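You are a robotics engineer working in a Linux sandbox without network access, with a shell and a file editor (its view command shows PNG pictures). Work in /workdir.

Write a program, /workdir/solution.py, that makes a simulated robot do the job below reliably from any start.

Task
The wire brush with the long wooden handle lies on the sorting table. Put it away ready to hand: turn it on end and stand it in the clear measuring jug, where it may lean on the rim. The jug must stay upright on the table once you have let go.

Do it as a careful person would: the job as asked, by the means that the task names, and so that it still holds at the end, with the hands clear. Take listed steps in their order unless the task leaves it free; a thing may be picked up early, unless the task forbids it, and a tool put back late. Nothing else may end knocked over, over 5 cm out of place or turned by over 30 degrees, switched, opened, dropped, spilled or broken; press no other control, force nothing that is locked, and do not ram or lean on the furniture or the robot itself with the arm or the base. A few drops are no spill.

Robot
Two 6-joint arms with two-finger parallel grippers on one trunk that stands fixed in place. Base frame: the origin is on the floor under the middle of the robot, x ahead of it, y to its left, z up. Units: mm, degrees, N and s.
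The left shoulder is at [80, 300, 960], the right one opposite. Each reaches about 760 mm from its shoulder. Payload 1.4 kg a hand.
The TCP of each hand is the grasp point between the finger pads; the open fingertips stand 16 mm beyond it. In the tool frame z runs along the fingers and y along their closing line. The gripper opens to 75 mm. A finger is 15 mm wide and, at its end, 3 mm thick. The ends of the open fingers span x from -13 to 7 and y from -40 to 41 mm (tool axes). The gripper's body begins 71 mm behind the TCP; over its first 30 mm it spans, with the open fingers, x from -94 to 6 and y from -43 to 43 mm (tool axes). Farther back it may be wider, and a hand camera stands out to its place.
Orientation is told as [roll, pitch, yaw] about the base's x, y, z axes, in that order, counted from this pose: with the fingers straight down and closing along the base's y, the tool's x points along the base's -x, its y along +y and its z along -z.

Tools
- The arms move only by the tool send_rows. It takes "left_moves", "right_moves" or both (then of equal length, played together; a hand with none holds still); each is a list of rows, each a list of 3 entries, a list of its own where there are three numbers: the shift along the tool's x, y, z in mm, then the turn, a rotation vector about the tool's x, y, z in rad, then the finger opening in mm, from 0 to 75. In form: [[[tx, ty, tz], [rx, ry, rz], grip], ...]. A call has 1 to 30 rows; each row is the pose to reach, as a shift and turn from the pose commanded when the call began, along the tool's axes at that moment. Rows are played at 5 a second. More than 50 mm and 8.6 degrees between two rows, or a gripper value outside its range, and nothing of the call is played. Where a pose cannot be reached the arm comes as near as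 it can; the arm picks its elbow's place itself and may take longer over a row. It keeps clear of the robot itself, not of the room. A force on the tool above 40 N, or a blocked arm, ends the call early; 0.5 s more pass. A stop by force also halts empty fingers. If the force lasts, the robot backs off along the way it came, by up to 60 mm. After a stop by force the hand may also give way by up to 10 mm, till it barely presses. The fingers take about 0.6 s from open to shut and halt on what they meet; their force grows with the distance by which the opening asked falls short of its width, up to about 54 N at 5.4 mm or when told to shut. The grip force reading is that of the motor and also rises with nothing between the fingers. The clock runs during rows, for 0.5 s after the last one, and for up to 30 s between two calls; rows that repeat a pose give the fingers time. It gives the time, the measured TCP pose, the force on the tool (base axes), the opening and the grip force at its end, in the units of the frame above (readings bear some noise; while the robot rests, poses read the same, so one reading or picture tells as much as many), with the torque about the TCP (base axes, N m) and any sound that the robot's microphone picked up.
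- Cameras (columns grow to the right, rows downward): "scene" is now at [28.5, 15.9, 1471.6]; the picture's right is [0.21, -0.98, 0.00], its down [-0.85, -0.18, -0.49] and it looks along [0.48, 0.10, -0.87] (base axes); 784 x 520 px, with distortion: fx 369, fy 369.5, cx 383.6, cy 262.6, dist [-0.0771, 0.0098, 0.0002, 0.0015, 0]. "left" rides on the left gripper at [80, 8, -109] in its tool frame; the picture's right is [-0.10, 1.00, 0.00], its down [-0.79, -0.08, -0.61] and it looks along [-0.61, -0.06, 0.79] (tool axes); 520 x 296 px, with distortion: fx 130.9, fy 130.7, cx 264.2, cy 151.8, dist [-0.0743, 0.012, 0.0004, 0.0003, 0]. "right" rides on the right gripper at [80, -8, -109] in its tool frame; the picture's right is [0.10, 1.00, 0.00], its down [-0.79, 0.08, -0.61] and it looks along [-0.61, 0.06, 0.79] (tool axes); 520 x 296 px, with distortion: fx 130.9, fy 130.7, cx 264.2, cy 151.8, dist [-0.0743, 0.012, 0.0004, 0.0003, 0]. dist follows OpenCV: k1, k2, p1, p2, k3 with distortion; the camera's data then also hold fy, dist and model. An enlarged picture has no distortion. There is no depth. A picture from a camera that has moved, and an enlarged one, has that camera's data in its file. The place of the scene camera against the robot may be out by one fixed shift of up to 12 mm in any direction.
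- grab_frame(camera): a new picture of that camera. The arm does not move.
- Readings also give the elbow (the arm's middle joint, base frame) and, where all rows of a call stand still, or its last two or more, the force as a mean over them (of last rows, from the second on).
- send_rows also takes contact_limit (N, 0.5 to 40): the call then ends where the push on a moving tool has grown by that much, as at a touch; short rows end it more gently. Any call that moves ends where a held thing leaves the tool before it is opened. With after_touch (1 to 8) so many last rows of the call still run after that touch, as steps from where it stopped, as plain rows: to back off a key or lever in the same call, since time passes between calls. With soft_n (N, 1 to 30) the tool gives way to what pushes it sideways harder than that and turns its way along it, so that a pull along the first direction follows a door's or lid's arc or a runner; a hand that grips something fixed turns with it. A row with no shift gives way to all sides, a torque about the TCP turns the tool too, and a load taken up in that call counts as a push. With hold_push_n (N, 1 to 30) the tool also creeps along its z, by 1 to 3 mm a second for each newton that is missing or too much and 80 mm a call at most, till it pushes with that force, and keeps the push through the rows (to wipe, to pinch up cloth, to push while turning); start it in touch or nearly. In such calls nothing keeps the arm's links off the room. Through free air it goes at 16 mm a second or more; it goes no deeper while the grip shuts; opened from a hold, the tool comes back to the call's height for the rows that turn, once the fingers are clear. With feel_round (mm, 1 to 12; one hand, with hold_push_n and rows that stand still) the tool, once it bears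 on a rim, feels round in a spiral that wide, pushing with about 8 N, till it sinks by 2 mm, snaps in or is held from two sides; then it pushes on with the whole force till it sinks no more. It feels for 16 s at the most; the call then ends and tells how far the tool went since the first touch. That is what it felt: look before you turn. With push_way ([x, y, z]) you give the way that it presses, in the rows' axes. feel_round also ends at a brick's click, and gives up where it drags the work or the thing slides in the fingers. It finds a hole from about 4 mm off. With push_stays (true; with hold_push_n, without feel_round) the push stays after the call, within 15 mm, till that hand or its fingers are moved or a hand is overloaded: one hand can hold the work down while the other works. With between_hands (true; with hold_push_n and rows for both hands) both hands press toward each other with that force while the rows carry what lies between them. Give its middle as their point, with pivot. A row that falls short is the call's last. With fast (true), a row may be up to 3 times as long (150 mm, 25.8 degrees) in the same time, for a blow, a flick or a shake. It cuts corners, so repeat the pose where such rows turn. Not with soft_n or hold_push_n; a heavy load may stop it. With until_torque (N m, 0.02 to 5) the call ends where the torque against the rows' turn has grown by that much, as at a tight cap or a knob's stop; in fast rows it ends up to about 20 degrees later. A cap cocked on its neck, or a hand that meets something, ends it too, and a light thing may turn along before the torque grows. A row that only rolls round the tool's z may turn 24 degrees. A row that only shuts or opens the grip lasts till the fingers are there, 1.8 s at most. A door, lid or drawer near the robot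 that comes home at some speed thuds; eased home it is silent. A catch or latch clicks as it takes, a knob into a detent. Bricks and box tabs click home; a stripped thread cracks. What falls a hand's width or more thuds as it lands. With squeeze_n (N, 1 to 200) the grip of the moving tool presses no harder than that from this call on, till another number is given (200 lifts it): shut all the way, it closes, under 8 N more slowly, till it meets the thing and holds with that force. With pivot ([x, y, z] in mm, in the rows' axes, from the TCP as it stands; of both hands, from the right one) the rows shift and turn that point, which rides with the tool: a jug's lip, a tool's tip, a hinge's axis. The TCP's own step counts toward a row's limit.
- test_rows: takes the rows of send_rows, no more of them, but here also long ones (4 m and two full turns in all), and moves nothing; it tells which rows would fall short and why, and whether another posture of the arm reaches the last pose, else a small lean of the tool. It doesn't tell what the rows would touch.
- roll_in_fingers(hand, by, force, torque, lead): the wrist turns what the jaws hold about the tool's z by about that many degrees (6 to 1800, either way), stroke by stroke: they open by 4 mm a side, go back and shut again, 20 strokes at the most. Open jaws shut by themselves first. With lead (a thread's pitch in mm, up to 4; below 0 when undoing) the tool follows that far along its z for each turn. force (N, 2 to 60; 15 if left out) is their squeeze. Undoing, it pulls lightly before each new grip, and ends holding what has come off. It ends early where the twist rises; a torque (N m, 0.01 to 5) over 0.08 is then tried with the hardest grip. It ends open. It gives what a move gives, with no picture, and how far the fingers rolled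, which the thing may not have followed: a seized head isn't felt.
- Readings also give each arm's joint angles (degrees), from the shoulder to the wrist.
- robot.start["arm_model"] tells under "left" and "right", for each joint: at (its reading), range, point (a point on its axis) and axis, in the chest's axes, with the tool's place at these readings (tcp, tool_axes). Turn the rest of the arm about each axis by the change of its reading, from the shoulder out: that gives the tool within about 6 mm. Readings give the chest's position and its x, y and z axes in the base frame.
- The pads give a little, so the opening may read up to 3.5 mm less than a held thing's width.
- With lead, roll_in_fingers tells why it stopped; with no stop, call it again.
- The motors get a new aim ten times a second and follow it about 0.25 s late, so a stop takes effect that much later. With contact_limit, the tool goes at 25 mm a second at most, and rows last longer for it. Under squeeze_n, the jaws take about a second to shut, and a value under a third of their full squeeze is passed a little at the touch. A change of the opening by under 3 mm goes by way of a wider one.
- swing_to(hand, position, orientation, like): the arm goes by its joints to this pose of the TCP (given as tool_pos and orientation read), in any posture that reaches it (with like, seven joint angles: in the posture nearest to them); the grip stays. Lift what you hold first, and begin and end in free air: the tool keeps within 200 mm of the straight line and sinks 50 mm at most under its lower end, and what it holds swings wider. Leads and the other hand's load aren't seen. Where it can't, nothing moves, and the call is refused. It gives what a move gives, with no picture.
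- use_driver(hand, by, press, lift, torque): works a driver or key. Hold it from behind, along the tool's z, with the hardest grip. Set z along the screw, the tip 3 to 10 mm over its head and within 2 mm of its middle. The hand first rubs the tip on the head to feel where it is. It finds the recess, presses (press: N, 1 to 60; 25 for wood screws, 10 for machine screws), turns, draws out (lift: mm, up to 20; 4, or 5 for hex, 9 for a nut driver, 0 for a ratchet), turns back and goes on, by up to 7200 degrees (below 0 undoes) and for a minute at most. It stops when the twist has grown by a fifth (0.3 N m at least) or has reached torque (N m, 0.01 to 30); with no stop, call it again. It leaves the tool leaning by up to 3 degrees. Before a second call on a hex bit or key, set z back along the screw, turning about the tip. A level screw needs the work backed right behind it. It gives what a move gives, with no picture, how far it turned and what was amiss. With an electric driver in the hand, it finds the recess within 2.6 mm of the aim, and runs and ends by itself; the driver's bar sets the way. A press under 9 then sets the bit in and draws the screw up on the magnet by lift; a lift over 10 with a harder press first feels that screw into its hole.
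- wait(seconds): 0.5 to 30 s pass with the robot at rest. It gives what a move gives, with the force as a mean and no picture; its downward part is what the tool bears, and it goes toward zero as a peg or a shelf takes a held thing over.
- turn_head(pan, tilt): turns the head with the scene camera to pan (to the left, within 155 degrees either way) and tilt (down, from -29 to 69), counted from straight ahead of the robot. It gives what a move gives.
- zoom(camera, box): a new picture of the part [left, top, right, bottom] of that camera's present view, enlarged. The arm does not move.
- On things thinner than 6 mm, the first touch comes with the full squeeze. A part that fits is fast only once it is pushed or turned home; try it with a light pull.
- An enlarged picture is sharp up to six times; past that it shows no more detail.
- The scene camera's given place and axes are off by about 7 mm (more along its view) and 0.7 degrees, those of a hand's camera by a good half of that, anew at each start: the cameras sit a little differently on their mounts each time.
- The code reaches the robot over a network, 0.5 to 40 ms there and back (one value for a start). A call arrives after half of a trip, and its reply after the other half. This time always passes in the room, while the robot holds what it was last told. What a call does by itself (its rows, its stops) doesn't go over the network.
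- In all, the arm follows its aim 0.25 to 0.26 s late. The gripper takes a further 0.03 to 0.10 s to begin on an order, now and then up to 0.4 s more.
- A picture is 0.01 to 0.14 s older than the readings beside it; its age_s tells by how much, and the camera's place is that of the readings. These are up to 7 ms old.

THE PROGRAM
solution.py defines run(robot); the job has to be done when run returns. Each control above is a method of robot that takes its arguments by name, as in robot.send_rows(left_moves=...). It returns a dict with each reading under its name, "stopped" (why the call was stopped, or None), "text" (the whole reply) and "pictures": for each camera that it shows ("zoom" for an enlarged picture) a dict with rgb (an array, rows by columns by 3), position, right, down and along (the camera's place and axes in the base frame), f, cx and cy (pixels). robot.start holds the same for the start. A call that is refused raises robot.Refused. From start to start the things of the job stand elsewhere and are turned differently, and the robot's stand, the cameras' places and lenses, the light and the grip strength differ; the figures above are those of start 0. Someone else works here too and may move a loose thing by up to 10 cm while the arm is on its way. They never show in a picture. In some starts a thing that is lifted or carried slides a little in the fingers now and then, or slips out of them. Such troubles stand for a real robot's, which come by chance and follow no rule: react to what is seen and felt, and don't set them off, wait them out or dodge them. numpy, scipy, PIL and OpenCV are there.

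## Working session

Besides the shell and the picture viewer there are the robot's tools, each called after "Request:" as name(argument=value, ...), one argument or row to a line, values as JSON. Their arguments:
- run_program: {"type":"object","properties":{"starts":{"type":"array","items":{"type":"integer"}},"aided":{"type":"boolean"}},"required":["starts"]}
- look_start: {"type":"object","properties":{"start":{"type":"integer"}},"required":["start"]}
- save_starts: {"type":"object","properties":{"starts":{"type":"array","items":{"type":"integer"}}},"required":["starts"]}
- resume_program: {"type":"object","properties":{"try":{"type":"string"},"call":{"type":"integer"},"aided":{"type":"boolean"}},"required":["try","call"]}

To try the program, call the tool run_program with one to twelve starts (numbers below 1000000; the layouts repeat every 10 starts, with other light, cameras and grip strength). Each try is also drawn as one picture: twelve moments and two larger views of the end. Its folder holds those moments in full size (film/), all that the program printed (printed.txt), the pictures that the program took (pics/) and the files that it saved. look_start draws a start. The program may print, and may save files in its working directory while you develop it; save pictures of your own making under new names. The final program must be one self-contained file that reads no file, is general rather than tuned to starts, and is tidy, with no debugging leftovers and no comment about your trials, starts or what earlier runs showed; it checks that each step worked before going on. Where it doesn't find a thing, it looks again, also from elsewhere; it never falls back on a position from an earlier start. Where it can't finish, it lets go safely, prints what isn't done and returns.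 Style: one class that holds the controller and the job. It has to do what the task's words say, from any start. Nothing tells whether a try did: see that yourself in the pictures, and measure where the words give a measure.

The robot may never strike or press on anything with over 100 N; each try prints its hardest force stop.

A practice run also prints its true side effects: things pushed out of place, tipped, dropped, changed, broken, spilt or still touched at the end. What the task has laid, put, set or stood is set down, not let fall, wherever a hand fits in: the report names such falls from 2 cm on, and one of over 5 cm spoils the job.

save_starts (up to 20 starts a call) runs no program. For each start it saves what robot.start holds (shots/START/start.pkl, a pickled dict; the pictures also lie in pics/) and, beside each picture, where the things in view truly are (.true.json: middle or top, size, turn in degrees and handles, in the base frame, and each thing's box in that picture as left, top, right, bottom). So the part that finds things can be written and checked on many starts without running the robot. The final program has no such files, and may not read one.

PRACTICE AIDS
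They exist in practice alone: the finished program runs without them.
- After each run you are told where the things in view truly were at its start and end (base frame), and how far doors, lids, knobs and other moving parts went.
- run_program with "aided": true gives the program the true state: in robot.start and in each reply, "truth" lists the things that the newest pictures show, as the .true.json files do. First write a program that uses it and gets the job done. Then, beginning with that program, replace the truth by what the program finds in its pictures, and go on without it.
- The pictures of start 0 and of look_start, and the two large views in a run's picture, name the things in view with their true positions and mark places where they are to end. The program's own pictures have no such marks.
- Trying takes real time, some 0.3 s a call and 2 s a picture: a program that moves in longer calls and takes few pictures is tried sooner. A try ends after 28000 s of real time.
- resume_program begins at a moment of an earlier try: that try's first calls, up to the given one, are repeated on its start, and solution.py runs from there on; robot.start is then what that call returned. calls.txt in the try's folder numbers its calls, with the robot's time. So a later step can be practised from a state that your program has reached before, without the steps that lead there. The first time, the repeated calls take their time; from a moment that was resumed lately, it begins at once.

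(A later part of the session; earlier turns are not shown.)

```bash
cd /workdir && sed -n 1,420p solution.py
```

```text
"""Stands the wire brush, head down, in the clear measuring jug.

Poses are 4 x 4 matrices in the base frame; lengths are in mm and angles in degrees. The brush's
frame lies in the middle of its wood, with x toward the head and z away from the bristles. The
jug's frame lies in the middle of its base, with x toward its handle.
"""

from itertools import product

import cv2
import numpy as np
from numpy.linalg import inv, norm
from scipy import ndimage
from scipy.spatial.transform import Rotation

UP = np.array([0.0, 0.0, 1.0])
TABLE = 720.0
CELL = 8.0
MAP_X, MAP_Y = np.arange(208, 1100, CELL), np.arange(-800, 800, CELL)

SIDE = {"left": 1, "right": -1}
FINGERS_DOWN = np.diag([-1.0, 1.0, -1.0, 1.0])
UPPER_ARM, FOREARM, FOREARM_BEND, WRIST_LINK = 264.0, 252.2, np.radians(13.76), 74.0
WRIST_IN_TOOL = np.array([[-44.0, 0.0, -166.3]])
JOINT_LOW = np.array([-95.0, -35.0, 38.0, -83.0, -72.0, -113.0])
JOINT_HIGH = np.array([95.0, 110.0, 155.0, 83.0, 72.0, 113.0])
JOINT_DRAG = np.array([0.15, 0.5, 0.25, 0.35, 0.2, 0.2])  # how far friction holds each joint back
TRUNK_BOXES = np.array([[[-200, -400, 0], [150, 400, 900]], [[-200, -90, 0], [110, 90, 1600]]])
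HAND_BALLS = np.array([(x, side * y, z, radius) for x, y, z, radius in (
    (-3, 1, 8, 8), (-12, 3, -15, 14), (-30, 4, -40, 20), (-12, 4, -62, 18), (-70, 4, -62, 20),
    (-20, 22, -88, 28), (-68, 22, -88, 28)) for side in (1, -1)]
    + [(-44, 0, -125, 38), (-44, 0, -166, 48), (87, 0, -120, 22), (40, 0, -118, 14)], float)
FINGER_SIDES = np.array([1, -1] * 5 + [0] * 8)  # which way each ball moves as the hand opens
OPEN, NARROW = 72.0, 50.0
SAG = 7.0  # how far a hand that is held level hangs below its reading

JUG_HEIGHT, JUG_RIM, JUG_BASE, JUG_FLOOR = 145.0, 59.0, 50.3, 2.0
JUG_HANDLE_BOX = np.array([[-72.0, -12.0, 30.0], [101.0, 12.0, 142.0]])  # from spout to handle
JUG_HANDLE = np.array([[68, 0, 135], [76, 0, 135], [84, 0, 135]]
                      + [[96.7 - 0.42 * k, 0, 112 - 10.3 * k] for k in range(7)])
OVER_JUG = JUG_HEIGHT + 50.0

HEAD_BOX = np.array([[0.0, -15.0, -7.0], [131.0, 15.0, 7.0]])
BRISTLE_BOX = np.array([[13.0, -12.0, -33.0], [121.0, 12.0, -7.5]])
BRUSH_FOOT = np.array([[133.0, 0.0, -11.0]])
BRUSH_BALANCE = np.array([[40.0, 0.0, 0.0]])
BRUSH_BALLS = np.array([[x, 0, 0, 13] for x in (-120, -90, -60, -30)]
                       + [[x, 0, -13, 21] for x in (10, 45, 80, 113)], float)
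BRUSH_RESTS = ((33.0, 0.0), (15.0, 84.0), (15.0, -84.0), (7.0, 180.0))  # wood's height and roll

HEAD_VIEWS = ((-3, 53), (-25, 58), (20, 58), (0, 45))
JUG_SEEN, BRUSH_SEEN = 0.4, 0.7
NO_WAY = 1000.0
ROWS_PER_CALL = 15
ATTEMPTS = 14


# Geometry

def vec(x, y, z):
    return np.stack(np.broadcast_arrays(x, y, z), -1).astype(float)


def unit(v):
    return v / np.maximum(norm(v, axis=-1, keepdims=True), 1e-9)


def pose(shift=(0, 0, 0), turn=(0, 0, 0)):
    """Poses from shifts and rotation vectors."""
    shift, turn = np.broadcast_arrays(np.asarray(shift, float), np.radians(turn))
    frames = np.tile(np.eye(4), shift.shape[:-1] + (1, 1))
    turns = Rotation.from_rotvec(turn.reshape(-1, 3).copy()).as_matrix()
    frames[..., :3, :3] = turns.reshape(turn.shape + (3,))
    frames[..., :3, 3] = shift
    return frames


def place_of(frames):
    return frames[..., :3, 3]


def turn_of(frames):
    return Rotation.from_matrix(frames[..., :3, :3]).as_rotvec(degrees=True)


def heading_of(frame):
    return np.degrees(np.arctan2(frame[1, 0], frame[0, 0]))


def on_table(spots, height=0.0, roll=0.0):
    """Poses of a level thing from rows of x, y and heading."""
    x, y, heading = np.moveaxis(np.asarray(spots), -1, 0)
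    return pose(vec(x, y, TABLE + height), vec(0, 0, heading)) @ pose(turn=(roll, 0, 0))


def raised(frames, height):
    return pose(height * UP) @ frames


def backed(tools, distance):
    """The tool poses drawn up from a lying thing, square to the fingers' closing line."""
    closing = tools[..., :3, 1]
    return pose(distance * unit(UP - closing[..., 2:] * closing)) @ tools


def squared(tools, brush):
    """The lying brush's pose once the closing fingers have turned it square to them."""
    closing, pivot = tools[..., :3, 1] * [1, 1, 0], place_of(tools)
    skew = np.arctan(closing @ brush[:3, 0] / (np.cross(closing, brush[:3, 0]) @ UP))
    return pose(pivot, vec(0, 0, np.degrees(skew))) @ pose(-pivot) @ brush


def to_base(frames, points):
    return points @ np.swapaxes(frames[..., :3, :3], -1, -2) + frames[..., None, :3, 3]


def to_frame(frames, points):
    return (points - frames[..., None, :3, 3]) @ frames[..., :3, :3]


def signed_distance(excess):
    return norm(np.maximum(excess, 0), axis=-1) + np.minimum(excess.max(-1), 0)


def box_distance(box, points):
    return signed_distance(np.maximum(box[0] - points, points - box[1]))


def crosses(box, points, rays):
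    """Whether rays that leave the points pass through the box."""
    ends = (box[:, None, None] - points) / (rays + 1e-9)
    return np.maximum(ends.min(0).max(-1), 0) < ends.max(0).min(-1)


def shortfall(value, good, poor):
    """A cost that is 0 from good upward and 1 at poor."""
    return (np.maximum(good - value, 0) / (good - poor)) ** 2


def climb(score, start, spread, probes, count=150, first_count=None):
    """Maximises score(trials, probe) by the cross-entropy method, one round for each probe."""
    rng = np.random.default_rng(0)
    best = mean = np.array(start, float)
    scatter = np.diag(np.square(spread, dtype=float))
    least = scatter * 3e-4
    size = first_count or count
    for probe in probes:
        trials = np.vstack([best, mean, rng.multivariate_normal(mean, scatter, size)])
        elite = trials[np.argsort(-score(trials, probe))[:count // 8]]
        centre = elite.mean(0) if size > count else mean
        scatter = (elite - centre).T @ (elite - centre) / len(elite) + least
        best, mean, size = elite[0], elite.mean(0), count
    return best


# Arm model

def arm_base(hand):
    return np.array([60.0, 300.0 * SIDE[hand], 960.0])


def joints_for(hand, tools):
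    """Joint angles for tool poses; beyond the reach, the elbow's angle falls below its range."""
    x, y, z = (tools[..., :3, k] for k in range(3))
    wrist = to_base(tools, WRIST_IN_TOOL)[..., 0, :] - arm_base(hand)
    swing = np.arctan2(wrist[..., 1], wrist[..., 0])
    outward = vec(np.cos(swing), np.sin(swing), 0)
    pitch = np.arctan2((z * outward).sum(-1), -z[..., 2])
    yaw = np.arcsin(np.clip((z * np.cross(UP, outward)).sum(-1), -1, 1))
    yaw_axis = outward * np.cos(pitch)[..., None] + UP * np.sin(pitch)[..., None]
    roll = np.arctan2((yaw_axis * y).sum(-1), -(yaw_axis * x).sum(-1))
    ahead = norm(wrist[..., :2], axis=-1) - 20 - WRIST_LINK * np.sin(pitch)
    above = wrist[..., 2] + WRIST_LINK * np.cos(pitch)
    cosine = (ahead ** 2 + above ** 2 - UPPER_ARM ** 2 - FOREARM ** 2) / (2 * UPPER_ARM * FOREARM)
    bend = np.arccos(np.clip(cosine, -1, 1)) - np.maximum(cosine - 1, 0)
    shoulder = np.arctan2(ahead, above) - np.arctan2(FOREARM * np.sin(bend),
                                                     UPPER_ARM + FOREARM * np.cos(bend))
    elbow = bend + FOREARM_BEND
    nod = np.pi - pitch - shoulder - elbow
    return np.degrees(np.stack([swing, shoulder, elbow, nod, yaw, roll], -1))


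def slack(joints):
    """Degrees left to the nearest joint limit."""
    return np.minimum(joints - JOINT_LOW, JOINT_HIGH - joints).min(-1)


def nearest_joints(hand, tools):
    """Joint angles within the limits that bring the tool close to each pose."""
    joints = joints_for(hand, tools)
    joints += np.maximum(JOINT_LOW[2] - joints[..., 2:3], 0) * [0, -0.5, 1, -0.5, 0, 0]
    return np.clip(joints, JOINT_LOW, JOINT_HIGH)


def arm_at(hand, joints, gap=OPEN):
    """Tool poses, and the centres and radii of balls that cover the arm, fingertips first."""
    swing, shoulder, elbow, nod, yaw, roll = np.moveaxis(np.radians(joints)[..., None], -2, 0)
    outward = np.concatenate([np.cos(swing), np.sin(swing), 0 * swing], -1)

    def link(angle):
        return outward * np.sin(angle) + UP * np.cos(angle)

    pitch = shoulder + elbow + nod
    top = arm_base(hand) + 20 * outward
    middle = top + UPPER_ARM * link(shoulder)
    end = middle + FOREARM * link(shoulder + elbow - FOREARM_BEND)
    wrist = end + WRIST_LINK * link(pitch)
    z = link(pitch) * np.cos(yaw) + np.cross(UP, outward) * np.sin(yaw)
    under = link(pitch + np.pi / 2)
    x = under * np.cos(roll) + np.cross(z, under) * np.sin(roll)
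    tools = np.tile(np.eye(4), z.shape[:-1] + (1, 1))
    tools[..., :3, :] = np.stack([x, np.cross(z, x), z, wrist], -1)
    tools = tools @ pose(-WRIST_IN_TOOL[0])

    balls = HAND_BALLS[:, :3] + vec(0, FINGER_SIDES * np.asarray(gap)[..., None] / 2, 0)
    links = [wrist - 55 * under] + [end + (middle - end) * k / 5 for k in range(5)]
    links += [middle + (top - middle) * k / 4 for k in range(5)]
    centres = np.concatenate([to_base(tools, balls), np.stack(links, -2)], -2)
    return tools, centres, np.r_[HAND_BALLS[:, 3], 36, 46, 38, 38, 42, 50, 66, 50, 42, 42, 55]


def least_opening(grasps):
    """The opening that the fingers need to pass the brush, which grows with their skew."""
    return np.minimum(NARROW + 40 * np.abs(grasps[..., 0, 1]), OPEN)


# Pictures

def project(view, points):
    relative = points - view["position"]
    depth = np.maximum(relative @ view["along"], 1.0)
    x, y = relative @ view["right"] / depth, relative @ view["down"] / depth
    if "dist" in view:
        k1, k2, p1, p2, k3 = view["dist"]
        r2 = np.minimum(x * x + y * y, 25)
        gain = 1 + r2 * (k1 + r2 * (k2 + r2 * k3)) + 2 * p1 * y + 2 * p2 * x
        x, y = x * gain + p2 * r2, y * gain + p1 * r2
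    return np.stack([view["cx"] + view["f"] * x, view["cy"] + view.get("fy", view["f"]) * y], -1)


def sample(view, layers, points):
    """The layers' values where a 2-D array of points is seen; NaN outside the picture."""
    pixels = np.clip(project(view, points), -9, 9999).astype(np.float32)
    return cv2.remap(layers, pixels, None, cv2.INTER_LINEAR, borderValue=(np.nan,) * 4)


def colours(view):
    """Log lightness, red over blue and green tint, each counted from the bare table's."""
    smooth = cv2.GaussianBlur(view["rgb"].astype(np.float32), (0, 0), 1.0)
    red, green, blue = cv2.split(np.log(smooth + 6))
    light, warm, tint = (red + green + blue) / 3, red - blue, green - (red + blue) / 2
    pallor = light - 10 * np.maximum(np.abs(tint) - 0.04, 0)
    bare = pallor >= np.percentile(pallor, 65)
    return [layer - np.median(layer[bare]) for layer in (light, warm, tint)], bare


def feature_layers(view, centres, radii):
    """Lightness, wood colour, fine grain, and whether one of the given balls may hide a pixel."""
    (light, warm, tint), bare = colours(view)
    wood = np.maximum(warm + 2 * np.minimum(tint, 0) - 4 * np.maximum(tint - 0.08, 0), -0.08)
    grey = np.log(view["rgb"].mean(2, dtype=np.float32) + 12)
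    grain = cv2.GaussianBlur(np.abs(grey - cv2.medianBlur(grey, 5)), (0, 0), 2.0)
    grain = np.tanh(np.maximum(grain / (np.median(grain[bare]) + 1e-3) - 1.5, 0) / 1.5)
    rows, columns = np.indices(light.shape)
    rays = unit(view["along"] + (columns[..., None] - view["cx"]) / view["f"] * view["right"]
                + (rows[..., None] - view["cy"]) / view["f"] * view["down"])
    hidden = np.zeros(light.shape, bool)
    for offset, radius in zip(centres - view["position"], radii):
        if norm(offset) > radius + 15:
            hidden |= rays @ offset > np.sqrt(offset @ offset - radius ** 2)
    return np.dstack([light, wood, grain, hidden]).astype(np.float32)


def rating(match, hidden):
    """The mean match of the points that can be seen, and their share of all points."""
    shown = np.isfinite(match) & (hidden < 0.5)
    return np.where(shown, match, 0).sum(-1) / np.maximum(shown.sum(-1), 1), shown.mean(-1)


def brush_match(view, frames, probe):
    """How well the picture shows the brush at each pose: score, mean match and share seen."""
    eye = to_frame(frames, view["position"])
    stations = np.linspace(-116, 116, 18)
    spine = vec(np.r_[stations, stations, [-121] * 4, [118] * 4], 0, 0)
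    swing = np.radians(np.r_[[0] * 18, [180] * 18, -40, -75, -105, -140, 40, 75, 105, 140])
    half_width = np.interp(spine[:, :1], [-115, -9, 16], [12, 10, 15])
    rays = unit(eye - spine)
    across = unit(np.cross(rays, [1.0, 0.0, 0.0]))
    normal = across * np.cos(swing)[:, None] + np.cross(across, rays) * np.sin(swing)[:, None]
    outline = (spine + (half_width - 4.5) * unit(normal * [1, 1, 0])
               + 2.5 * np.sign(normal) * UP + 4.5 * normal)
    pixel = norm(eye - spine, axis=-1, keepdims=True) / view["f"]
    probe = np.minimum(probe * np.maximum(pixel, 1), 7)
    inside = outline - probe * normal
    inner = sample(view, view["layers"], to_base(frames, inside))
    step = inner - sample(view, view["layers"], to_base(frames, outline + probe * normal))
    wooden = np.clip(inner[..., 1] / 0.12, 0, 1)
    match = wooden * (np.tanh(np.maximum(step[..., 1], 0) / 0.2)
                      + np.tanh(np.hypot(step[..., 1] / 0.25, step[..., 0] / 0.5))) / 2
    match = np.where(crosses(BRISTLE_BOX, inside, rays), 0.6 * inner[..., 2] * (1 - wooden), match)

    tufts = vec(np.linspace(22, 112, 5)[:, None, None], [[-7], [7]], [-16, -27]).reshape(-1, 3)
    found = sample(view, view["layers"], to_base(frames, tufts))
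    wiry = found[..., 2] * np.clip(1.5 - found[..., 1] / 0.12, 0, 1) - 0.4
    wiry *= (1 - found[..., 3]) * ~crosses(HEAD_BOX, tufts, unit(eye - tufts))
    score = (np.nan_to_num(np.maximum(match, 0.45 * inner[..., 3]), nan=0.45).mean(-1)
             + 0.25 * np.nan_to_num(wiry).mean(-1))
    return score, *rating(match, inner[..., 3])


def fit_brush(view, frames, spread, leniency=0.0):
    """The best of the poses frames(trials) for trials near zero, or None if it is not seen."""
    def score(trials, probe):
        doubt = 0.008 * np.square(trials / spread).sum(1)
        return brush_match(view, frames(trials), probe)[0] - doubt

    best = climb(score, np.zeros(len(spread)), spread, (6, 5, 4, 3, 3, 2.5, 2, 2, 2, 2), 240, 5000)
    brush = frames(best[None])
    _, match, share = np.ravel(brush_match(view, brush, 2.5))
    glare = np.mean(view["rgb"].min(2) > 245)
    return brush[0] if match > 0.55 - min(leniency + 0.5 * glare, 0.2) and share > 0.1 else None


def jug_match(view, frames, probe, body_only=False):
    """How well the picture shows the jug at each pose: score, mean match and share seen.

    Each clear wall dims what lies behind it, so every edge has a known darker side.
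    """
    eye = to_frame(frames, view["position"])
    angle = np.radians(np.arange(0, 360, 15 if body_only else 7.5))
    ring = vec(np.cos(angle), np.sin(angle), 0)
    spout = 0 if body_only else 12 * np.exp(-((angle[:, None] - np.pi) / 0.27) ** 2)
    edges, darker = [], []
    for loop, wall in (((JUG_RIM + spout) * ring + JUG_HEIGHT * UP, -UP),
                       (JUG_BASE * ring[::2] + JUG_FLOOR * UP, UP)):
        normal = unit(np.cross(np.roll(loop, 1, 0) - np.roll(loop, -1, 0), eye - loop))
        edges.append(np.broadcast_to(loop, normal.shape))
        darker.append(normal * np.sign(normal @ wall)[..., None])
    share = np.linspace(0.1, 0.9, 5 if body_only else 10)[:, None]
    flare = JUG_RIM - JUG_BASE
    graze = (JUG_BASE + flare * eye[..., 2] / JUG_HEIGHT) / norm(eye[..., :2], axis=-1)
    for way in (1, -1):
        bearing = np.arctan2(eye[..., 1], eye[..., 0]) + way * np.arccos(np.minimum(graze, 1))
        outward = vec(np.cos(bearing), np.sin(bearing), 0)
        edges.append(outward * (JUG_BASE + flare * share) + JUG_HEIGHT * share * UP)
        darker.append(np.broadcast_to(-outward, edges[-1].shape))
        if not body_only:
            normal = way * unit(np.cross(np.gradient(JUG_HANDLE, axis=0), eye - JUG_HANDLE))
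            edges.append(JUG_HANDLE + 4.4 * normal + np.sign(normal) * [0, 7.5, 0])
            darker.append(-normal)
    edges, darker = np.concatenate(edges, 1), np.concatenate(darker, 1)
    bright = sample(view, view["layers"], to_base(frames, edges - probe * darker))
    step = (bright - sample(view, view["layers"], to_base(frames, edges + probe * darker)))
    match = np.tanh(step[..., 0] / 0.06) / (1 + (step[..., 0] / 0.4) ** 4)
    return np.nan_to_num(match).mean(-1), *rating(match, bright[..., 3])


class BrushJob:
    """Controller and job. A step that fails raises RuntimeError, and the job looks anew."""

    def __init__(self, robot):
        self.robot = robot
        self.reply = robot.start
        self.aim = {hand: self.tool(hand) for hand in SIDE}
        self.sent = dict(self.aim)  # the aim with the lead that makes up for friction
        self.opening = dict.fromkeys(SIDE, OPEN)
        self.scene = None  # the newest whole scene picture
        self.scene_shift = np.zeros(3)  # correction of the scene camera's place
        self.edge_map = np.zeros((len(MAP_X), len(MAP_Y)))  # distance inside the table's edge
        self.free_map = np.zeros_like(self.edge_map)  # distance from the edge and other things
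        self.cover_map = np.zeros_like(self.edge_map)  # distance from other things and their sheets
        self.height_map = np.zeros_like(self.edge_map)  # height of other things on the table
        self.jug = None
        self.jug_filled = False
        self.rest = BRUSH_RESTS[0]
        self.hand = None  # the hand at work
        self.held = None  # the brush's pose in that hand's tool frame
        self.taken_at = None  # the tool's pose where it took the brush
        self.sag = SAG
        self.regrasps = 0
        self.failed = []  # tool poses at which taking the brush went wrong

    # Moving

    def tool(self, hand):
        turn = Rotation.from_euler("xyz", self.reply[f"{hand}_orientation"], degrees=True)
        return pose(self.reply[f"{hand}_tool_pos"], turn.as_rotvec(degrees=True)) @ FINGERS_DOWN

    def gap(self, hand):
        return self.reply[f"{hand}_finger_gap"]

    def send(self, hand, tools):
        """Sends tool poses as rows; after a refusal, reads how far the arm has got."""
        steps = inv(self.sent[hand]) @ tools
        rows = [[shift.tolist(), turn.tolist(), self.opening[hand]]
                for shift, turn in zip(place_of(steps), np.radians(turn_of(steps)))]
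        try:
            self.reply = self.robot.send_rows(**{f"{hand}_moves": rows})
        except self.robot.Refused:
            self.reply = self.robot.wait(seconds=0.5)
            stages = np.concatenate([tools[::-1], [self.sent[hand]]])
            misses = norm(joints_for(hand, stages) - joints_for(hand, self.tool(hand)), axis=1)
            if misses[0] > misses.min() + 1:
                self.aim[hand] = self.sent[hand] = stages[misses.argmin()]
                raise
        self.sent[hand] = tools[-1]

    def play(self, hand, path):
        """Sends rows of joint angles, each led a little to make up for the joints' friction."""
        motion = np.diff(path, axis=0, prepend=[joints_for(hand, self.aim[hand])])
        leads = [joints_for(hand, self.sent[hand]) - joints_for(hand, self.aim[hand])]
        for change in motion:
            leads.append(np.clip(leads[-1] + np.clip(8 * change, -JOINT_DRAG, JOINT_DRAG),
                                 -JOINT_DRAG, JOINT_DRAG))
        tools = arm_at(hand, path + leads[1:])[0]
        for part in np.array_split(np.arange(len(path)), -(-len(path) // ROWS_PER_CALL)):
            self.send(hand, tools[part])
            self.aim[hand] = arm_at(hand, path[part[-1]])[0]
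            if self.reply["stopped"]:
                self.aim[hand] = self.sent[hand] = self.tool(hand)
```

```bash
cd /workdir && sed -n 420,800p solution.py
```

```text
                self.aim[hand] = self.sent[hand] = self.tool(hand)
            if self.held is not None and self.gap(self.hand) < 7:
                self.held, self.jug_filled = None, True
                raise RuntimeError("the brush slipped out of the fingers")
            if self.reply["stopped"]:
                return

    def follow(self, hand, path, stride=26.0):
        """Plays a finely spaced path of joint angles, easing in and out."""
        tools = arm_at(hand, path)[0]
        steps = inv(tools[:-1]) @ tools[1:]
        effort = np.max([norm(place_of(steps), axis=1) / stride, norm(turn_of(steps), axis=1) / 6.5,
                         np.abs(np.diff(path, axis=0)).max(1) / 8], 0)
        effort = np.r_[0, np.cumsum(effort + 1e-6)]
        rows = np.arange(int(effort[-1]) + 3)
        pace = np.cumsum(np.minimum(np.minimum(rows, rows[::-1]) + 1, 3))
        joints = [np.interp(pace / pace[-1] * effort[-1], effort, column) for column in path.T]
        self.play(hand, np.transpose(joints))
        if self.reply["stopped"]:
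            raise RuntimeError(f"the {hand} arm was stopped")
        if norm(place_of(self.aim[hand]) - place_of(self.tool(hand))) > 50:
            self.aim[hand] = self.sent[hand] = self.tool(hand)
            raise RuntimeError(f"the {hand} arm fell short of its goal")

    def line(self, hand, goal, stride=16.0):
        """Goes to the goal as straight as the joints allow."""
        change = inv(self.aim[hand]) @ goal
        share = np.linspace(0, 1, 40)[:, None]
        tools = self.aim[hand] @ pose(share * place_of(change), share * turn_of(change))
        path = np.vstack([joints_for(hand, tools[0]), nearest_joints(hand, tools)])
        self.follow(hand, path, stride)

    def steer(self, hand, goal, tolerance, tries=3):
        """Goes straight on until the reading is close to the goal; returns what is still amiss."""
        for _ in range(tries):
            sag = np.clip(place_of(self.aim[hand]) - place_of(self.tool(hand)), -12, 12)
            self.line(hand, pose(sag) @ goal)
            miss = norm(place_of(goal) - place_of(self.tool(hand)))
            if not tolerance < miss < 20:
                break
        return miss

    def travel(self, hand, goal):
        """Goes to the goal on a curve in joint space that keeps clear of everything."""
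        start, end = joints_for(hand, self.aim[hand]), nearest_joints(hand, goal)
        held = self.held if hand == self.hand else None
        ends = np.min(self.room(hand, np.array([start, end]), held, whole_robot=True), 0)

        def curves(bends, count=44):
            t = np.linspace(0, 1, count)[:, None]
            bulge = 4 * t * (1 - t) * ((1 - t) * bends[..., None, :6] + t * bends[..., None, 6:])
            return np.clip(start + t * t * (3 - 2 * t) * (end - start) + bulge,
                           np.minimum(JOINT_LOW, start), np.maximum(JOINT_HIGH, start))

        def pinch(room):
            """How far a path comes closer to anything than its two ends make necessary."""
            t = np.linspace(0, 1, room.shape[-1])
            due = np.minimum(np.minimum(ends[0] + 100 * t, ends[1] + 100 * (1 - t)), 35)
            return (due - room).max(-1)

        def score(bends, _):
            path = curves(bends)
            from_jug, from_rest = self.room(hand, path, held, whole_robot=True)
            cost = (2 * shortfall(from_jug, 60, 25) + 2 * shortfall(from_rest, 50, 20)
                    + 0.5 * shortfall(from_jug, 130, 40))
            if held is not None:
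                balance = to_base(arm_at(hand, path)[0] @ held, BRUSH_BALANCE)[..., 0, :]
                cost += shortfall(self.lookup(self.free_map, balance), 200, 50)
                cost += ((balance[..., 2] - TABLE) / 300) ** 2
            return (-cost.mean(-1) - norm(np.diff(path, axis=-2), axis=-1).sum(-1) / 150
                    - pinch(np.minimum(from_jug, from_rest)) / 8)

        spread = np.tile([12, 12, 15, 15, 12, 12], 2) * min(1, 0.1 + norm(end - start) / 60)
        ways = []
        for height in (30, 120, 220, 320):
            arch = nearest_joints(hand, raised(np.array([self.aim[hand], goal]), height))
            bends = climb(score, np.ravel(arch - [start, end]), spread, range(10), 160)
            room = np.min(self.room(hand, curves(bends), held, whole_robot=True), 0)
            ways.append((pinch(room), curves(bends, 150)))
            if ways[-1][0] < 4:
                break
        tightness, path = min(ways, key=lambda way: way[0])
        if tightness > 25:
            raise RuntimeError(f"the {hand} arm has no clear way")
        self.follow(hand, path)

    def touch_down(self, hand, most):
        """Sinks in small steps; if the hand stops following, eases the pressure and says so."""
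        lag = self.tool(hand)[2, 3] - self.aim[hand][2, 3]
        for _ in range(0, most, 10):
            self.line(hand, raised(self.aim[hand], -10))
            excess = self.tool(hand)[2, 3] - self.aim[hand][2, 3] - lag
            if excess > 11:
                self.line(hand, raised(self.aim[hand], excess - 11))
                return True
        return False

    def set_fingers(self, hand, opening):
        self.opening[hand] = opening
        self.play(hand, np.array([joints_for(hand, self.aim[hand])] * 4))

    def park(self, hand):
        goal = (pose((290, 480 * SIDE[hand], 1030), (0, 0, 38 * SIDE[hand]))
                @ pose(turn=(0, -20, 0)) @ FINGERS_DOWN)
        if norm(place_of(goal) - place_of(self.tool(hand))) > 40:
            if self.opening[hand] < NARROW:
                self.set_fingers(hand, self.widest_opening(hand, self.aim[hand]))
            lacking = TABLE + 130 - self.tool(hand)[2, 3]
            if lacking > 10:
                self.line(hand, backed(self.aim[hand], lacking))
            self.travel(hand, goal)

    # Seeing

    def view_of(self, picture, camera):
        """The picture with its camera's corrected place and its feature layers."""
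        shift, margin = (self.scene_shift, 8) if camera == "scene" else (0, 0)
        view = dict(picture, position=picture["position"] + shift)
        arms = [arm_at(hand, joints_for(hand, self.tool(hand)), self.gap(hand)) for hand in SIDE]
        view["layers"] = feature_layers(view, np.vstack([arm[1] for arm in arms]),
                                        np.hstack([arm[2] for arm in arms]) + margin)
        return view

    def close_up(self, point, reach):
        """An enlarged scene picture of all within reach of the point."""
        height, width = self.scene["rgb"].shape[:2]
        point = point - self.scene_shift
        depth = (point - self.scene["position"]) @ self.scene["along"]
        size = np.array([width, height])
        half = size * min(reach * self.scene["f"] / depth / height, 0.5)
        middle = np.clip(project(self.scene, point), half, size - half)
        box = [int(edge) for edge in np.r_[middle - half, middle + half]]
        return self.view_of(self.robot.zoom(camera="scene", box=box)["pictures"]["zoom"], "scene")

    def hand_view(self, hand):
        return self.view_of(self.robot.grab_frame(camera=hand)["pictures"][hand], hand)

    def overview(self, pan, tilt):
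        """Turns the head and takes a whole scene picture."""
        if np.abs(np.subtract(self.reply["head pan, tilt"], (pan, tilt))).max() > 1:
            self.reply = self.robot.turn_head(pan=pan, tilt=tilt)
        self.scene = self.robot.grab_frame(camera="scene")["pictures"]["scene"]
        return self.view_of(self.scene, "scene")

    def map_table(self, view):
        """Maps where the table ends, where it is covered and how high the things on it may be."""
        grid = vec(MAP_X[:, None], MAP_Y, TABLE)
        (light, warm, tint), _ = colours(view)
        pale = sample(view, light, grid)
        light -= np.nanpercentile(pale, 85)
        warm -= np.median(sample(view, warm, grid)[pale > np.nanpercentile(pale, 70)])
        busy = cv2.GaussianBlur(np.abs(tint - cv2.blur(tint, (7, 7))), (0, 0), 3)
        things = (tint > 0.1) | (warm < -0.4) | ((warm > 0.7) & (tint < -0.2)) | (busy > 0.025)
        things = ndimage.binary_fill_holes(ndimage.binary_closing(things, np.ones((11, 11))))
        labels, count = ndimage.label(ndimage.binary_opening(things, np.ones((9, 9))))
        lit = np.r_[False, ndimage.mean(light, labels, np.arange(1, count + 1)) > -1.1]
        things = lit[labels]

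        edgy = cv2.morphologyEx(light, cv2.MORPH_GRADIENT, np.ones((3, 3))) > 0.2
        brown = np.maximum(warm + 2 * np.minimum(tint, 0), 0)
        bare = ndimage.binary_erosion((light - 1.5 * brown > -0.55) & ~things & ~edgy)
        bare = sample(view, bare.astype(np.float32), grid) > 0.5
        labels, _ = ndimage.label(ndimage.binary_opening(bare, np.ones((5, 5))))
        bare = labels == 1 + np.argmax(np.bincount(labels.ravel(), minlength=2)[1:])

        levels = [sample(view, things.astype(np.float32), grid + height * UP) > 0.5
                  for height in range(0, 180, 20)]
        table = ndimage.grey_closing(bare | levels[0], size=(11, 11))
        self.height_map = ndimage.maximum_filter(20.0 * np.cumprod(levels, 0).sum(0), 9)
        hue = sample(view, warm, grid)
        sheet = ndimage.binary_opening(hue < np.median(hue[bare]) - 0.09, np.ones((3, 3)))
        covered = ndimage.binary_dilation(levels[0], mask=sheet & table, iterations=30)
        self.edge_map, self.free_map, self.cover_map = (
            CELL * (ndimage.distance_transform_edt(area) - ndimage.distance_transform_edt(~area))
            for area in (table, np.pad((table & ~levels[0])[1:-1, 1:-1], 1), ~covered))

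    def lookup(self, table_map, points):
        cells = ((points - self.scene_shift)[..., :2] - [MAP_X[0], MAP_Y[0]]) / CELL
        cells = np.clip(np.rint(cells).astype(int), 0, np.array(table_map.shape) - 1)
        return table_map[cells[..., 0], cells[..., 1]]

    def shift_scene(self, shift):
        """Shifts all that the scene camera shows, so that it agrees with the arm's readings."""
        self.scene_shift = self.scene_shift + shift
        if self.jug is not None:
            self.jug = pose(shift) @ self.jug

    def jug_places(self, view, middle, reach, step):
        """The likeliest places of the jug on the table within reach of a point."""
        span = np.arange(-reach, reach + 1, step)
        spots = vec(middle[0] + span[:, None], middle[1] + span, 0).reshape(-1, 3)
        spots = spots[(self.lookup(self.edge_map, spots) > -50) & (spots[:, 0] > MAP_X[0])]
        scores = np.hstack([jug_match(view, on_table(part), 4, body_only=True)[0]
                            for part in np.array_split(spots, 1 + len(spots) // 8000)])
        scores -= 0.15 * (self.lookup(self.height_map, spots) > 0)
        for _ in range(4):
            best = spots[scores.argmax()]
            scores[norm(spots - best, axis=1) < 25] = -1
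            yield best

    def fit_jug(self, view, spot):
        """The jug's best pose near the spot, with its score, mean match and share seen."""
        def score(spots, probe, body_only=False):
            return jug_match(view, on_table(spots), probe, body_only)[0]

        spot = climb(lambda spots, probe: score(spots, probe, True), spot, (4, 4, 0), (3, 2, 2))
        spots = spot + vec(0, 0, np.arange(0, 360, 3))
        scores = score(spots, 2.5)
        scores[scores < ndimage.maximum_filter1d(scores, 5, mode="wrap")] = -1
        fits = np.array([climb(score, each, (2.5, 2.5, 4), (2.5, 2, 1.5, 1.5), 80)
                         for each in spots[np.argsort(-scores)[:5]]])
        jug = on_table(fits[score(fits, 2).argmax()])
        return jug, *np.ravel(jug_match(view, jug[None], 2))

    def find_jug(self, overview):
        fits, known = [], [] if self.jug is None else [place_of(self.jug)]
        for spot in (*known, *self.jug_places(overview, (500, 0), 480, 5)):
            view = self.close_up(vec(spot[0], spot[1], TABLE + 75), 150)
            fits.append(self.fit_jug(view, next(self.jug_places(view, spot, 40, 4))))
            if fits[-1][1] > JUG_SEEN + 0.1:
                break
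        jug, score, _, _ = max(fits, key=lambda fit: fit[1])
        return jug if score > JUG_SEEN else None

    def track_jug(self, view):
        """Updates the jug's pose from a picture of its surroundings; tells whether it is seen."""
        fits = [self.fit_jug(view, spot)
                for spot in (place_of(self.jug) * [1, 1, 0],
                             *self.jug_places(view, place_of(self.jug), 128, 4))]
        jug, score, match, share = max(fits, key=lambda fit: fit[1])
        seen = match > JUG_SEEN and (score > JUG_SEEN or share > 0.5)
        if seen:
            self.jug = jug
        return seen

    def brush_places(self, view):
        """The likeliest places and headings of a long strip of wood on the table."""
        grid = vec(np.arange(200, 950, 7)[:, None], np.arange(-600, 600, 7), TABLE + 20)
        wood = np.nan_to_num(sample(view, view["layers"], grid)[..., 1])
        ridge = cv2.blur(cv2.morphologyEx(wood, cv2.MORPH_TOPHAT, np.ones((7, 7))), (3, 3))
        ridge *= self.lookup(self.edge_map, grid) > -20
        ridge *= np.where(self.lookup(self.height_map, grid) > 0, 0.4, 1)
        seeds = grid.reshape(-1, 3)[np.argsort(-ridge.ravel())[:400]]
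        spots = vec(seeds[:, :1], seeds[:, 1:2], np.arange(0, 360, 5)).reshape(-1, 3)
        scores = brush_match(view, on_table(spots, 20), 6)[0]
        for _ in range(3):
            best = spots[scores.argmax()]
            scores[norm((spots - best)[:, :2], axis=1) < 80] = -1
            yield best

    def fit_lying_brush(self, view, spot):
        """The best pose near the spot, with its way of resting and its score."""
        eye, fits = view["position"], []
        for rest, turn in product(BRUSH_RESTS, (0, 180)):
            def score(spots, probe, rest=rest):
                return brush_match(view, on_table(spots, *rest), probe)[0]

            scale = (eye[2] - TABLE - rest[0]) / (eye[2] - TABLE - 20)
            start = np.r_[eye[:2] + scale * (spot[:2] - eye[:2]), spot[2] + turn]
            best = climb(score, start, (12, 12, 3), (6, 5, 4, 3, 3, 2, 2, 2))
            fits.append((on_table(best, *rest), rest, score(best[None], 2)[0]))
        return max(fits, key=lambda fit: fit[2])

    def find_lying_brush(self, overview):
        fits = []
        for spot in self.brush_places(overview):
            view = self.close_up(vec(spot[0], spot[1], TABLE + 20), 170)
            fits.append(self.fit_lying_brush(view, spot))
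            if fits[-1][2] > BRUSH_SEEN:
                break
        return max(fits, key=lambda fit: fit[2])

    def find_standing_brush(self):
        """The best pose of a brush that stands head down in the jug, and its score."""
        view = self.close_up(place_of(self.jug) + 130 * UP, 200)

        def frames(trials):
            lean = (trials[:, 2:4] - trials[:, :2]) / JUG_HEIGHT
            turn = np.degrees(np.arctan(vec(-lean[:, 1], lean[:, 0], 0)))
            foot = place_of(self.jug) + vec(trials[:, 0], trials[:, 1], JUG_FLOOR)
            return pose(foot, turn) @ self.upright(trials[:, 4])

        def score(trials, probe):
            beyond = (shortfall(-norm(trials[:, :2], axis=1), -40, -60)
                      + shortfall(-norm(trials[:, 2:4], axis=1), -65, -85))
            return brush_match(view, frames(trials), probe)[0] - beyond

        fits = np.array([climb(score, (0, 0, 0, 0, spin), (20, 20, 30, 30, 30),
                               (6, 5, 4, 3, 3, 2, 2, 2), 200, 3000) for spin in range(0, 360, 90)])
        scores = score(fits, 2)
        return frames(fits)[scores.argmax()], scores.max()

    def brush_below(self, hand, expected):
        """The lying brush's pose as the hand's camera shows it, or None."""
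        roll = pose(turn=(self.rest[1], 0, 0))

        def frames(trials):
            turn = vec(0, trials[:, 3], trials[:, 4])
            return expected @ inv(roll) @ pose(trials[:, :3], turn) @ roll

        leniency = 0.04 * (len(self.failed) - 1)
        return fit_brush(self.hand_view(hand), frames, (20, 20, 7, 2.5, 5), leniency)

    def brush_in_fingers(self):
        """The held brush's pose as the camera of its hand shows it, or None."""
        tool = self.tool(self.hand)

        def frames(trials):
            slide = pose(vec(trials[:, 4], 0, 0), vec(trials[:, 5], 0, 0))
            return tool @ pose(trials[:, :3], vec(0, trials[:, 3], 0)) @ self.held @ slide

        return fit_brush(self.hand_view(self.hand), frames, (4, 4, 4, 6, 18, 5))

    def brush_in_hand(self, view):
        """The held brush's pose as the scene picture shows it, or None."""
        tool = raised(self.tool(self.hand), -self.sag)

        def frames(trials):
            return pose(trials[:, :3]) @ tool @ pose(turn=trials[:, 3:]) @ self.held

        return fit_brush(view, frames, (14, 14, 9, 4, 7, 4))

    # Planning

    def room_for(self, centres, radii):
        """Free distance of each ball from the jug, and from the table, its things and the trunk."""
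        from_rest = centres[..., 2] - TABLE - self.lookup(self.height_map, centres)
        for box in TRUNK_BOXES:
            from_rest = np.minimum(from_rest, box_distance(box, centres))
        if self.jug is None:
            return np.full(from_rest.shape, 1e3), from_rest - radii
        local = to_frame(self.jug, centres)
        wall = np.interp(local[..., 2], (0, JUG_HEIGHT), (JUG_BASE, JUG_RIM)) + 1
        radius, height = (100, 275) if self.jug_filled else (wall, JUG_HEIGHT)
        excess = np.stack([norm(local[..., :2], axis=-1) - radius, local[..., 2] - height], -1)
        from_jug = np.minimum(signed_distance(excess), box_distance(JUG_HANDLE_BOX, local))
        return from_jug - radii, from_rest - radii

    def room(self, hand, joints, held=None, whole_robot=False, gap=OPEN):
        """Least free distance of the arm and its load from the jug, and from all the rest."""
        tools, arm, arm_radii = arm_at(hand, joints, gap)
        centres, radii = arm[..., :-4, :], arm_radii[:-4]
        if held is not None:
            load = to_base(tools @ held, BRUSH_BALLS[:, :3])
            centres, radii = np.concatenate([centres, load], -2), np.r_[radii, BRUSH_BALLS[:, 3]]
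        from_jug, from_rest = self.room_for(centres, radii)
        if not whole_robot:
            from_rest[..., :4] += 14  # the fingertips may come down to the table
            return from_jug.min(-1), from_rest.min(-1)
        other = "left" if hand == "right" else "right"
        _, other_arm, _ = arm_at(other, joints_for(other, self.tool(other)))
        for ball in other_arm[[0, 14, -10, -7, -5, -2]]:
            from_rest = np.minimum(from_rest, norm(centres - ball, axis=-1) - radii - 80)
        from_rest = from_rest.min(-1)
        if held is not None:
            apart = norm(load[..., [0, -1], None, :] - arm[..., None, -10:, :], axis=-1)
            from_rest = np.minimum(from_rest, (apart - arm_radii[-10:]).min((-1, -2)))
        return from_jug.min(-1), from_rest

    def widest_opening(self, hand, tool, least=NARROW):
        """How far the fingers may open at this pose and still keep clear of the jug."""
        from_jug = self.room(hand, nearest_joints(hand, tool))[0]
        return float(np.clip(OPEN + 2 * (from_jug - 20), least, OPEN))

    def berth(self, hand, goal):
        """The sideways shift with which the hand passes the jug's rim well on its way down."""
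        shifts = pose(vec(*np.meshgrid(range(-35, 36, 7), range(-35, 36, 7)), 0).reshape(-1, 3))
        way = shifts[:, None] @ raised(backed(goal, 55), np.array([[0], [30], [60], [95]]))
        joints = nearest_joints(hand, way)
        from_jug, from_rest = np.min(self.room(hand, joints, gap=self.opening[hand]), -1)
        cost = shortfall(from_jug, 45, 25) + shortfall(from_rest, 20, 8)
        return shifts[np.argmin(cost + norm(place_of(shifts), axis=1) / 30)]

    def upright(self, spins):
        """Poses of the brush, head down, with its foot at the origin."""
        return pose(turn=vec(0, 0, spins)) @ pose(turn=(0, 90, 0)) @ pose(-BRUSH_FOOT[0])

    def stand_options(self, hand, held):
        """Tool poses that hold the brush about upright over the jug, and the cost of each."""
        spin, lean = np.array(list(product(range(0, 360, 6), (0, -5, 5, -10, 10)))).T
        brushes = pose(-JUG_HEIGHT / 2 * UP) @ self.upright(spin)
```

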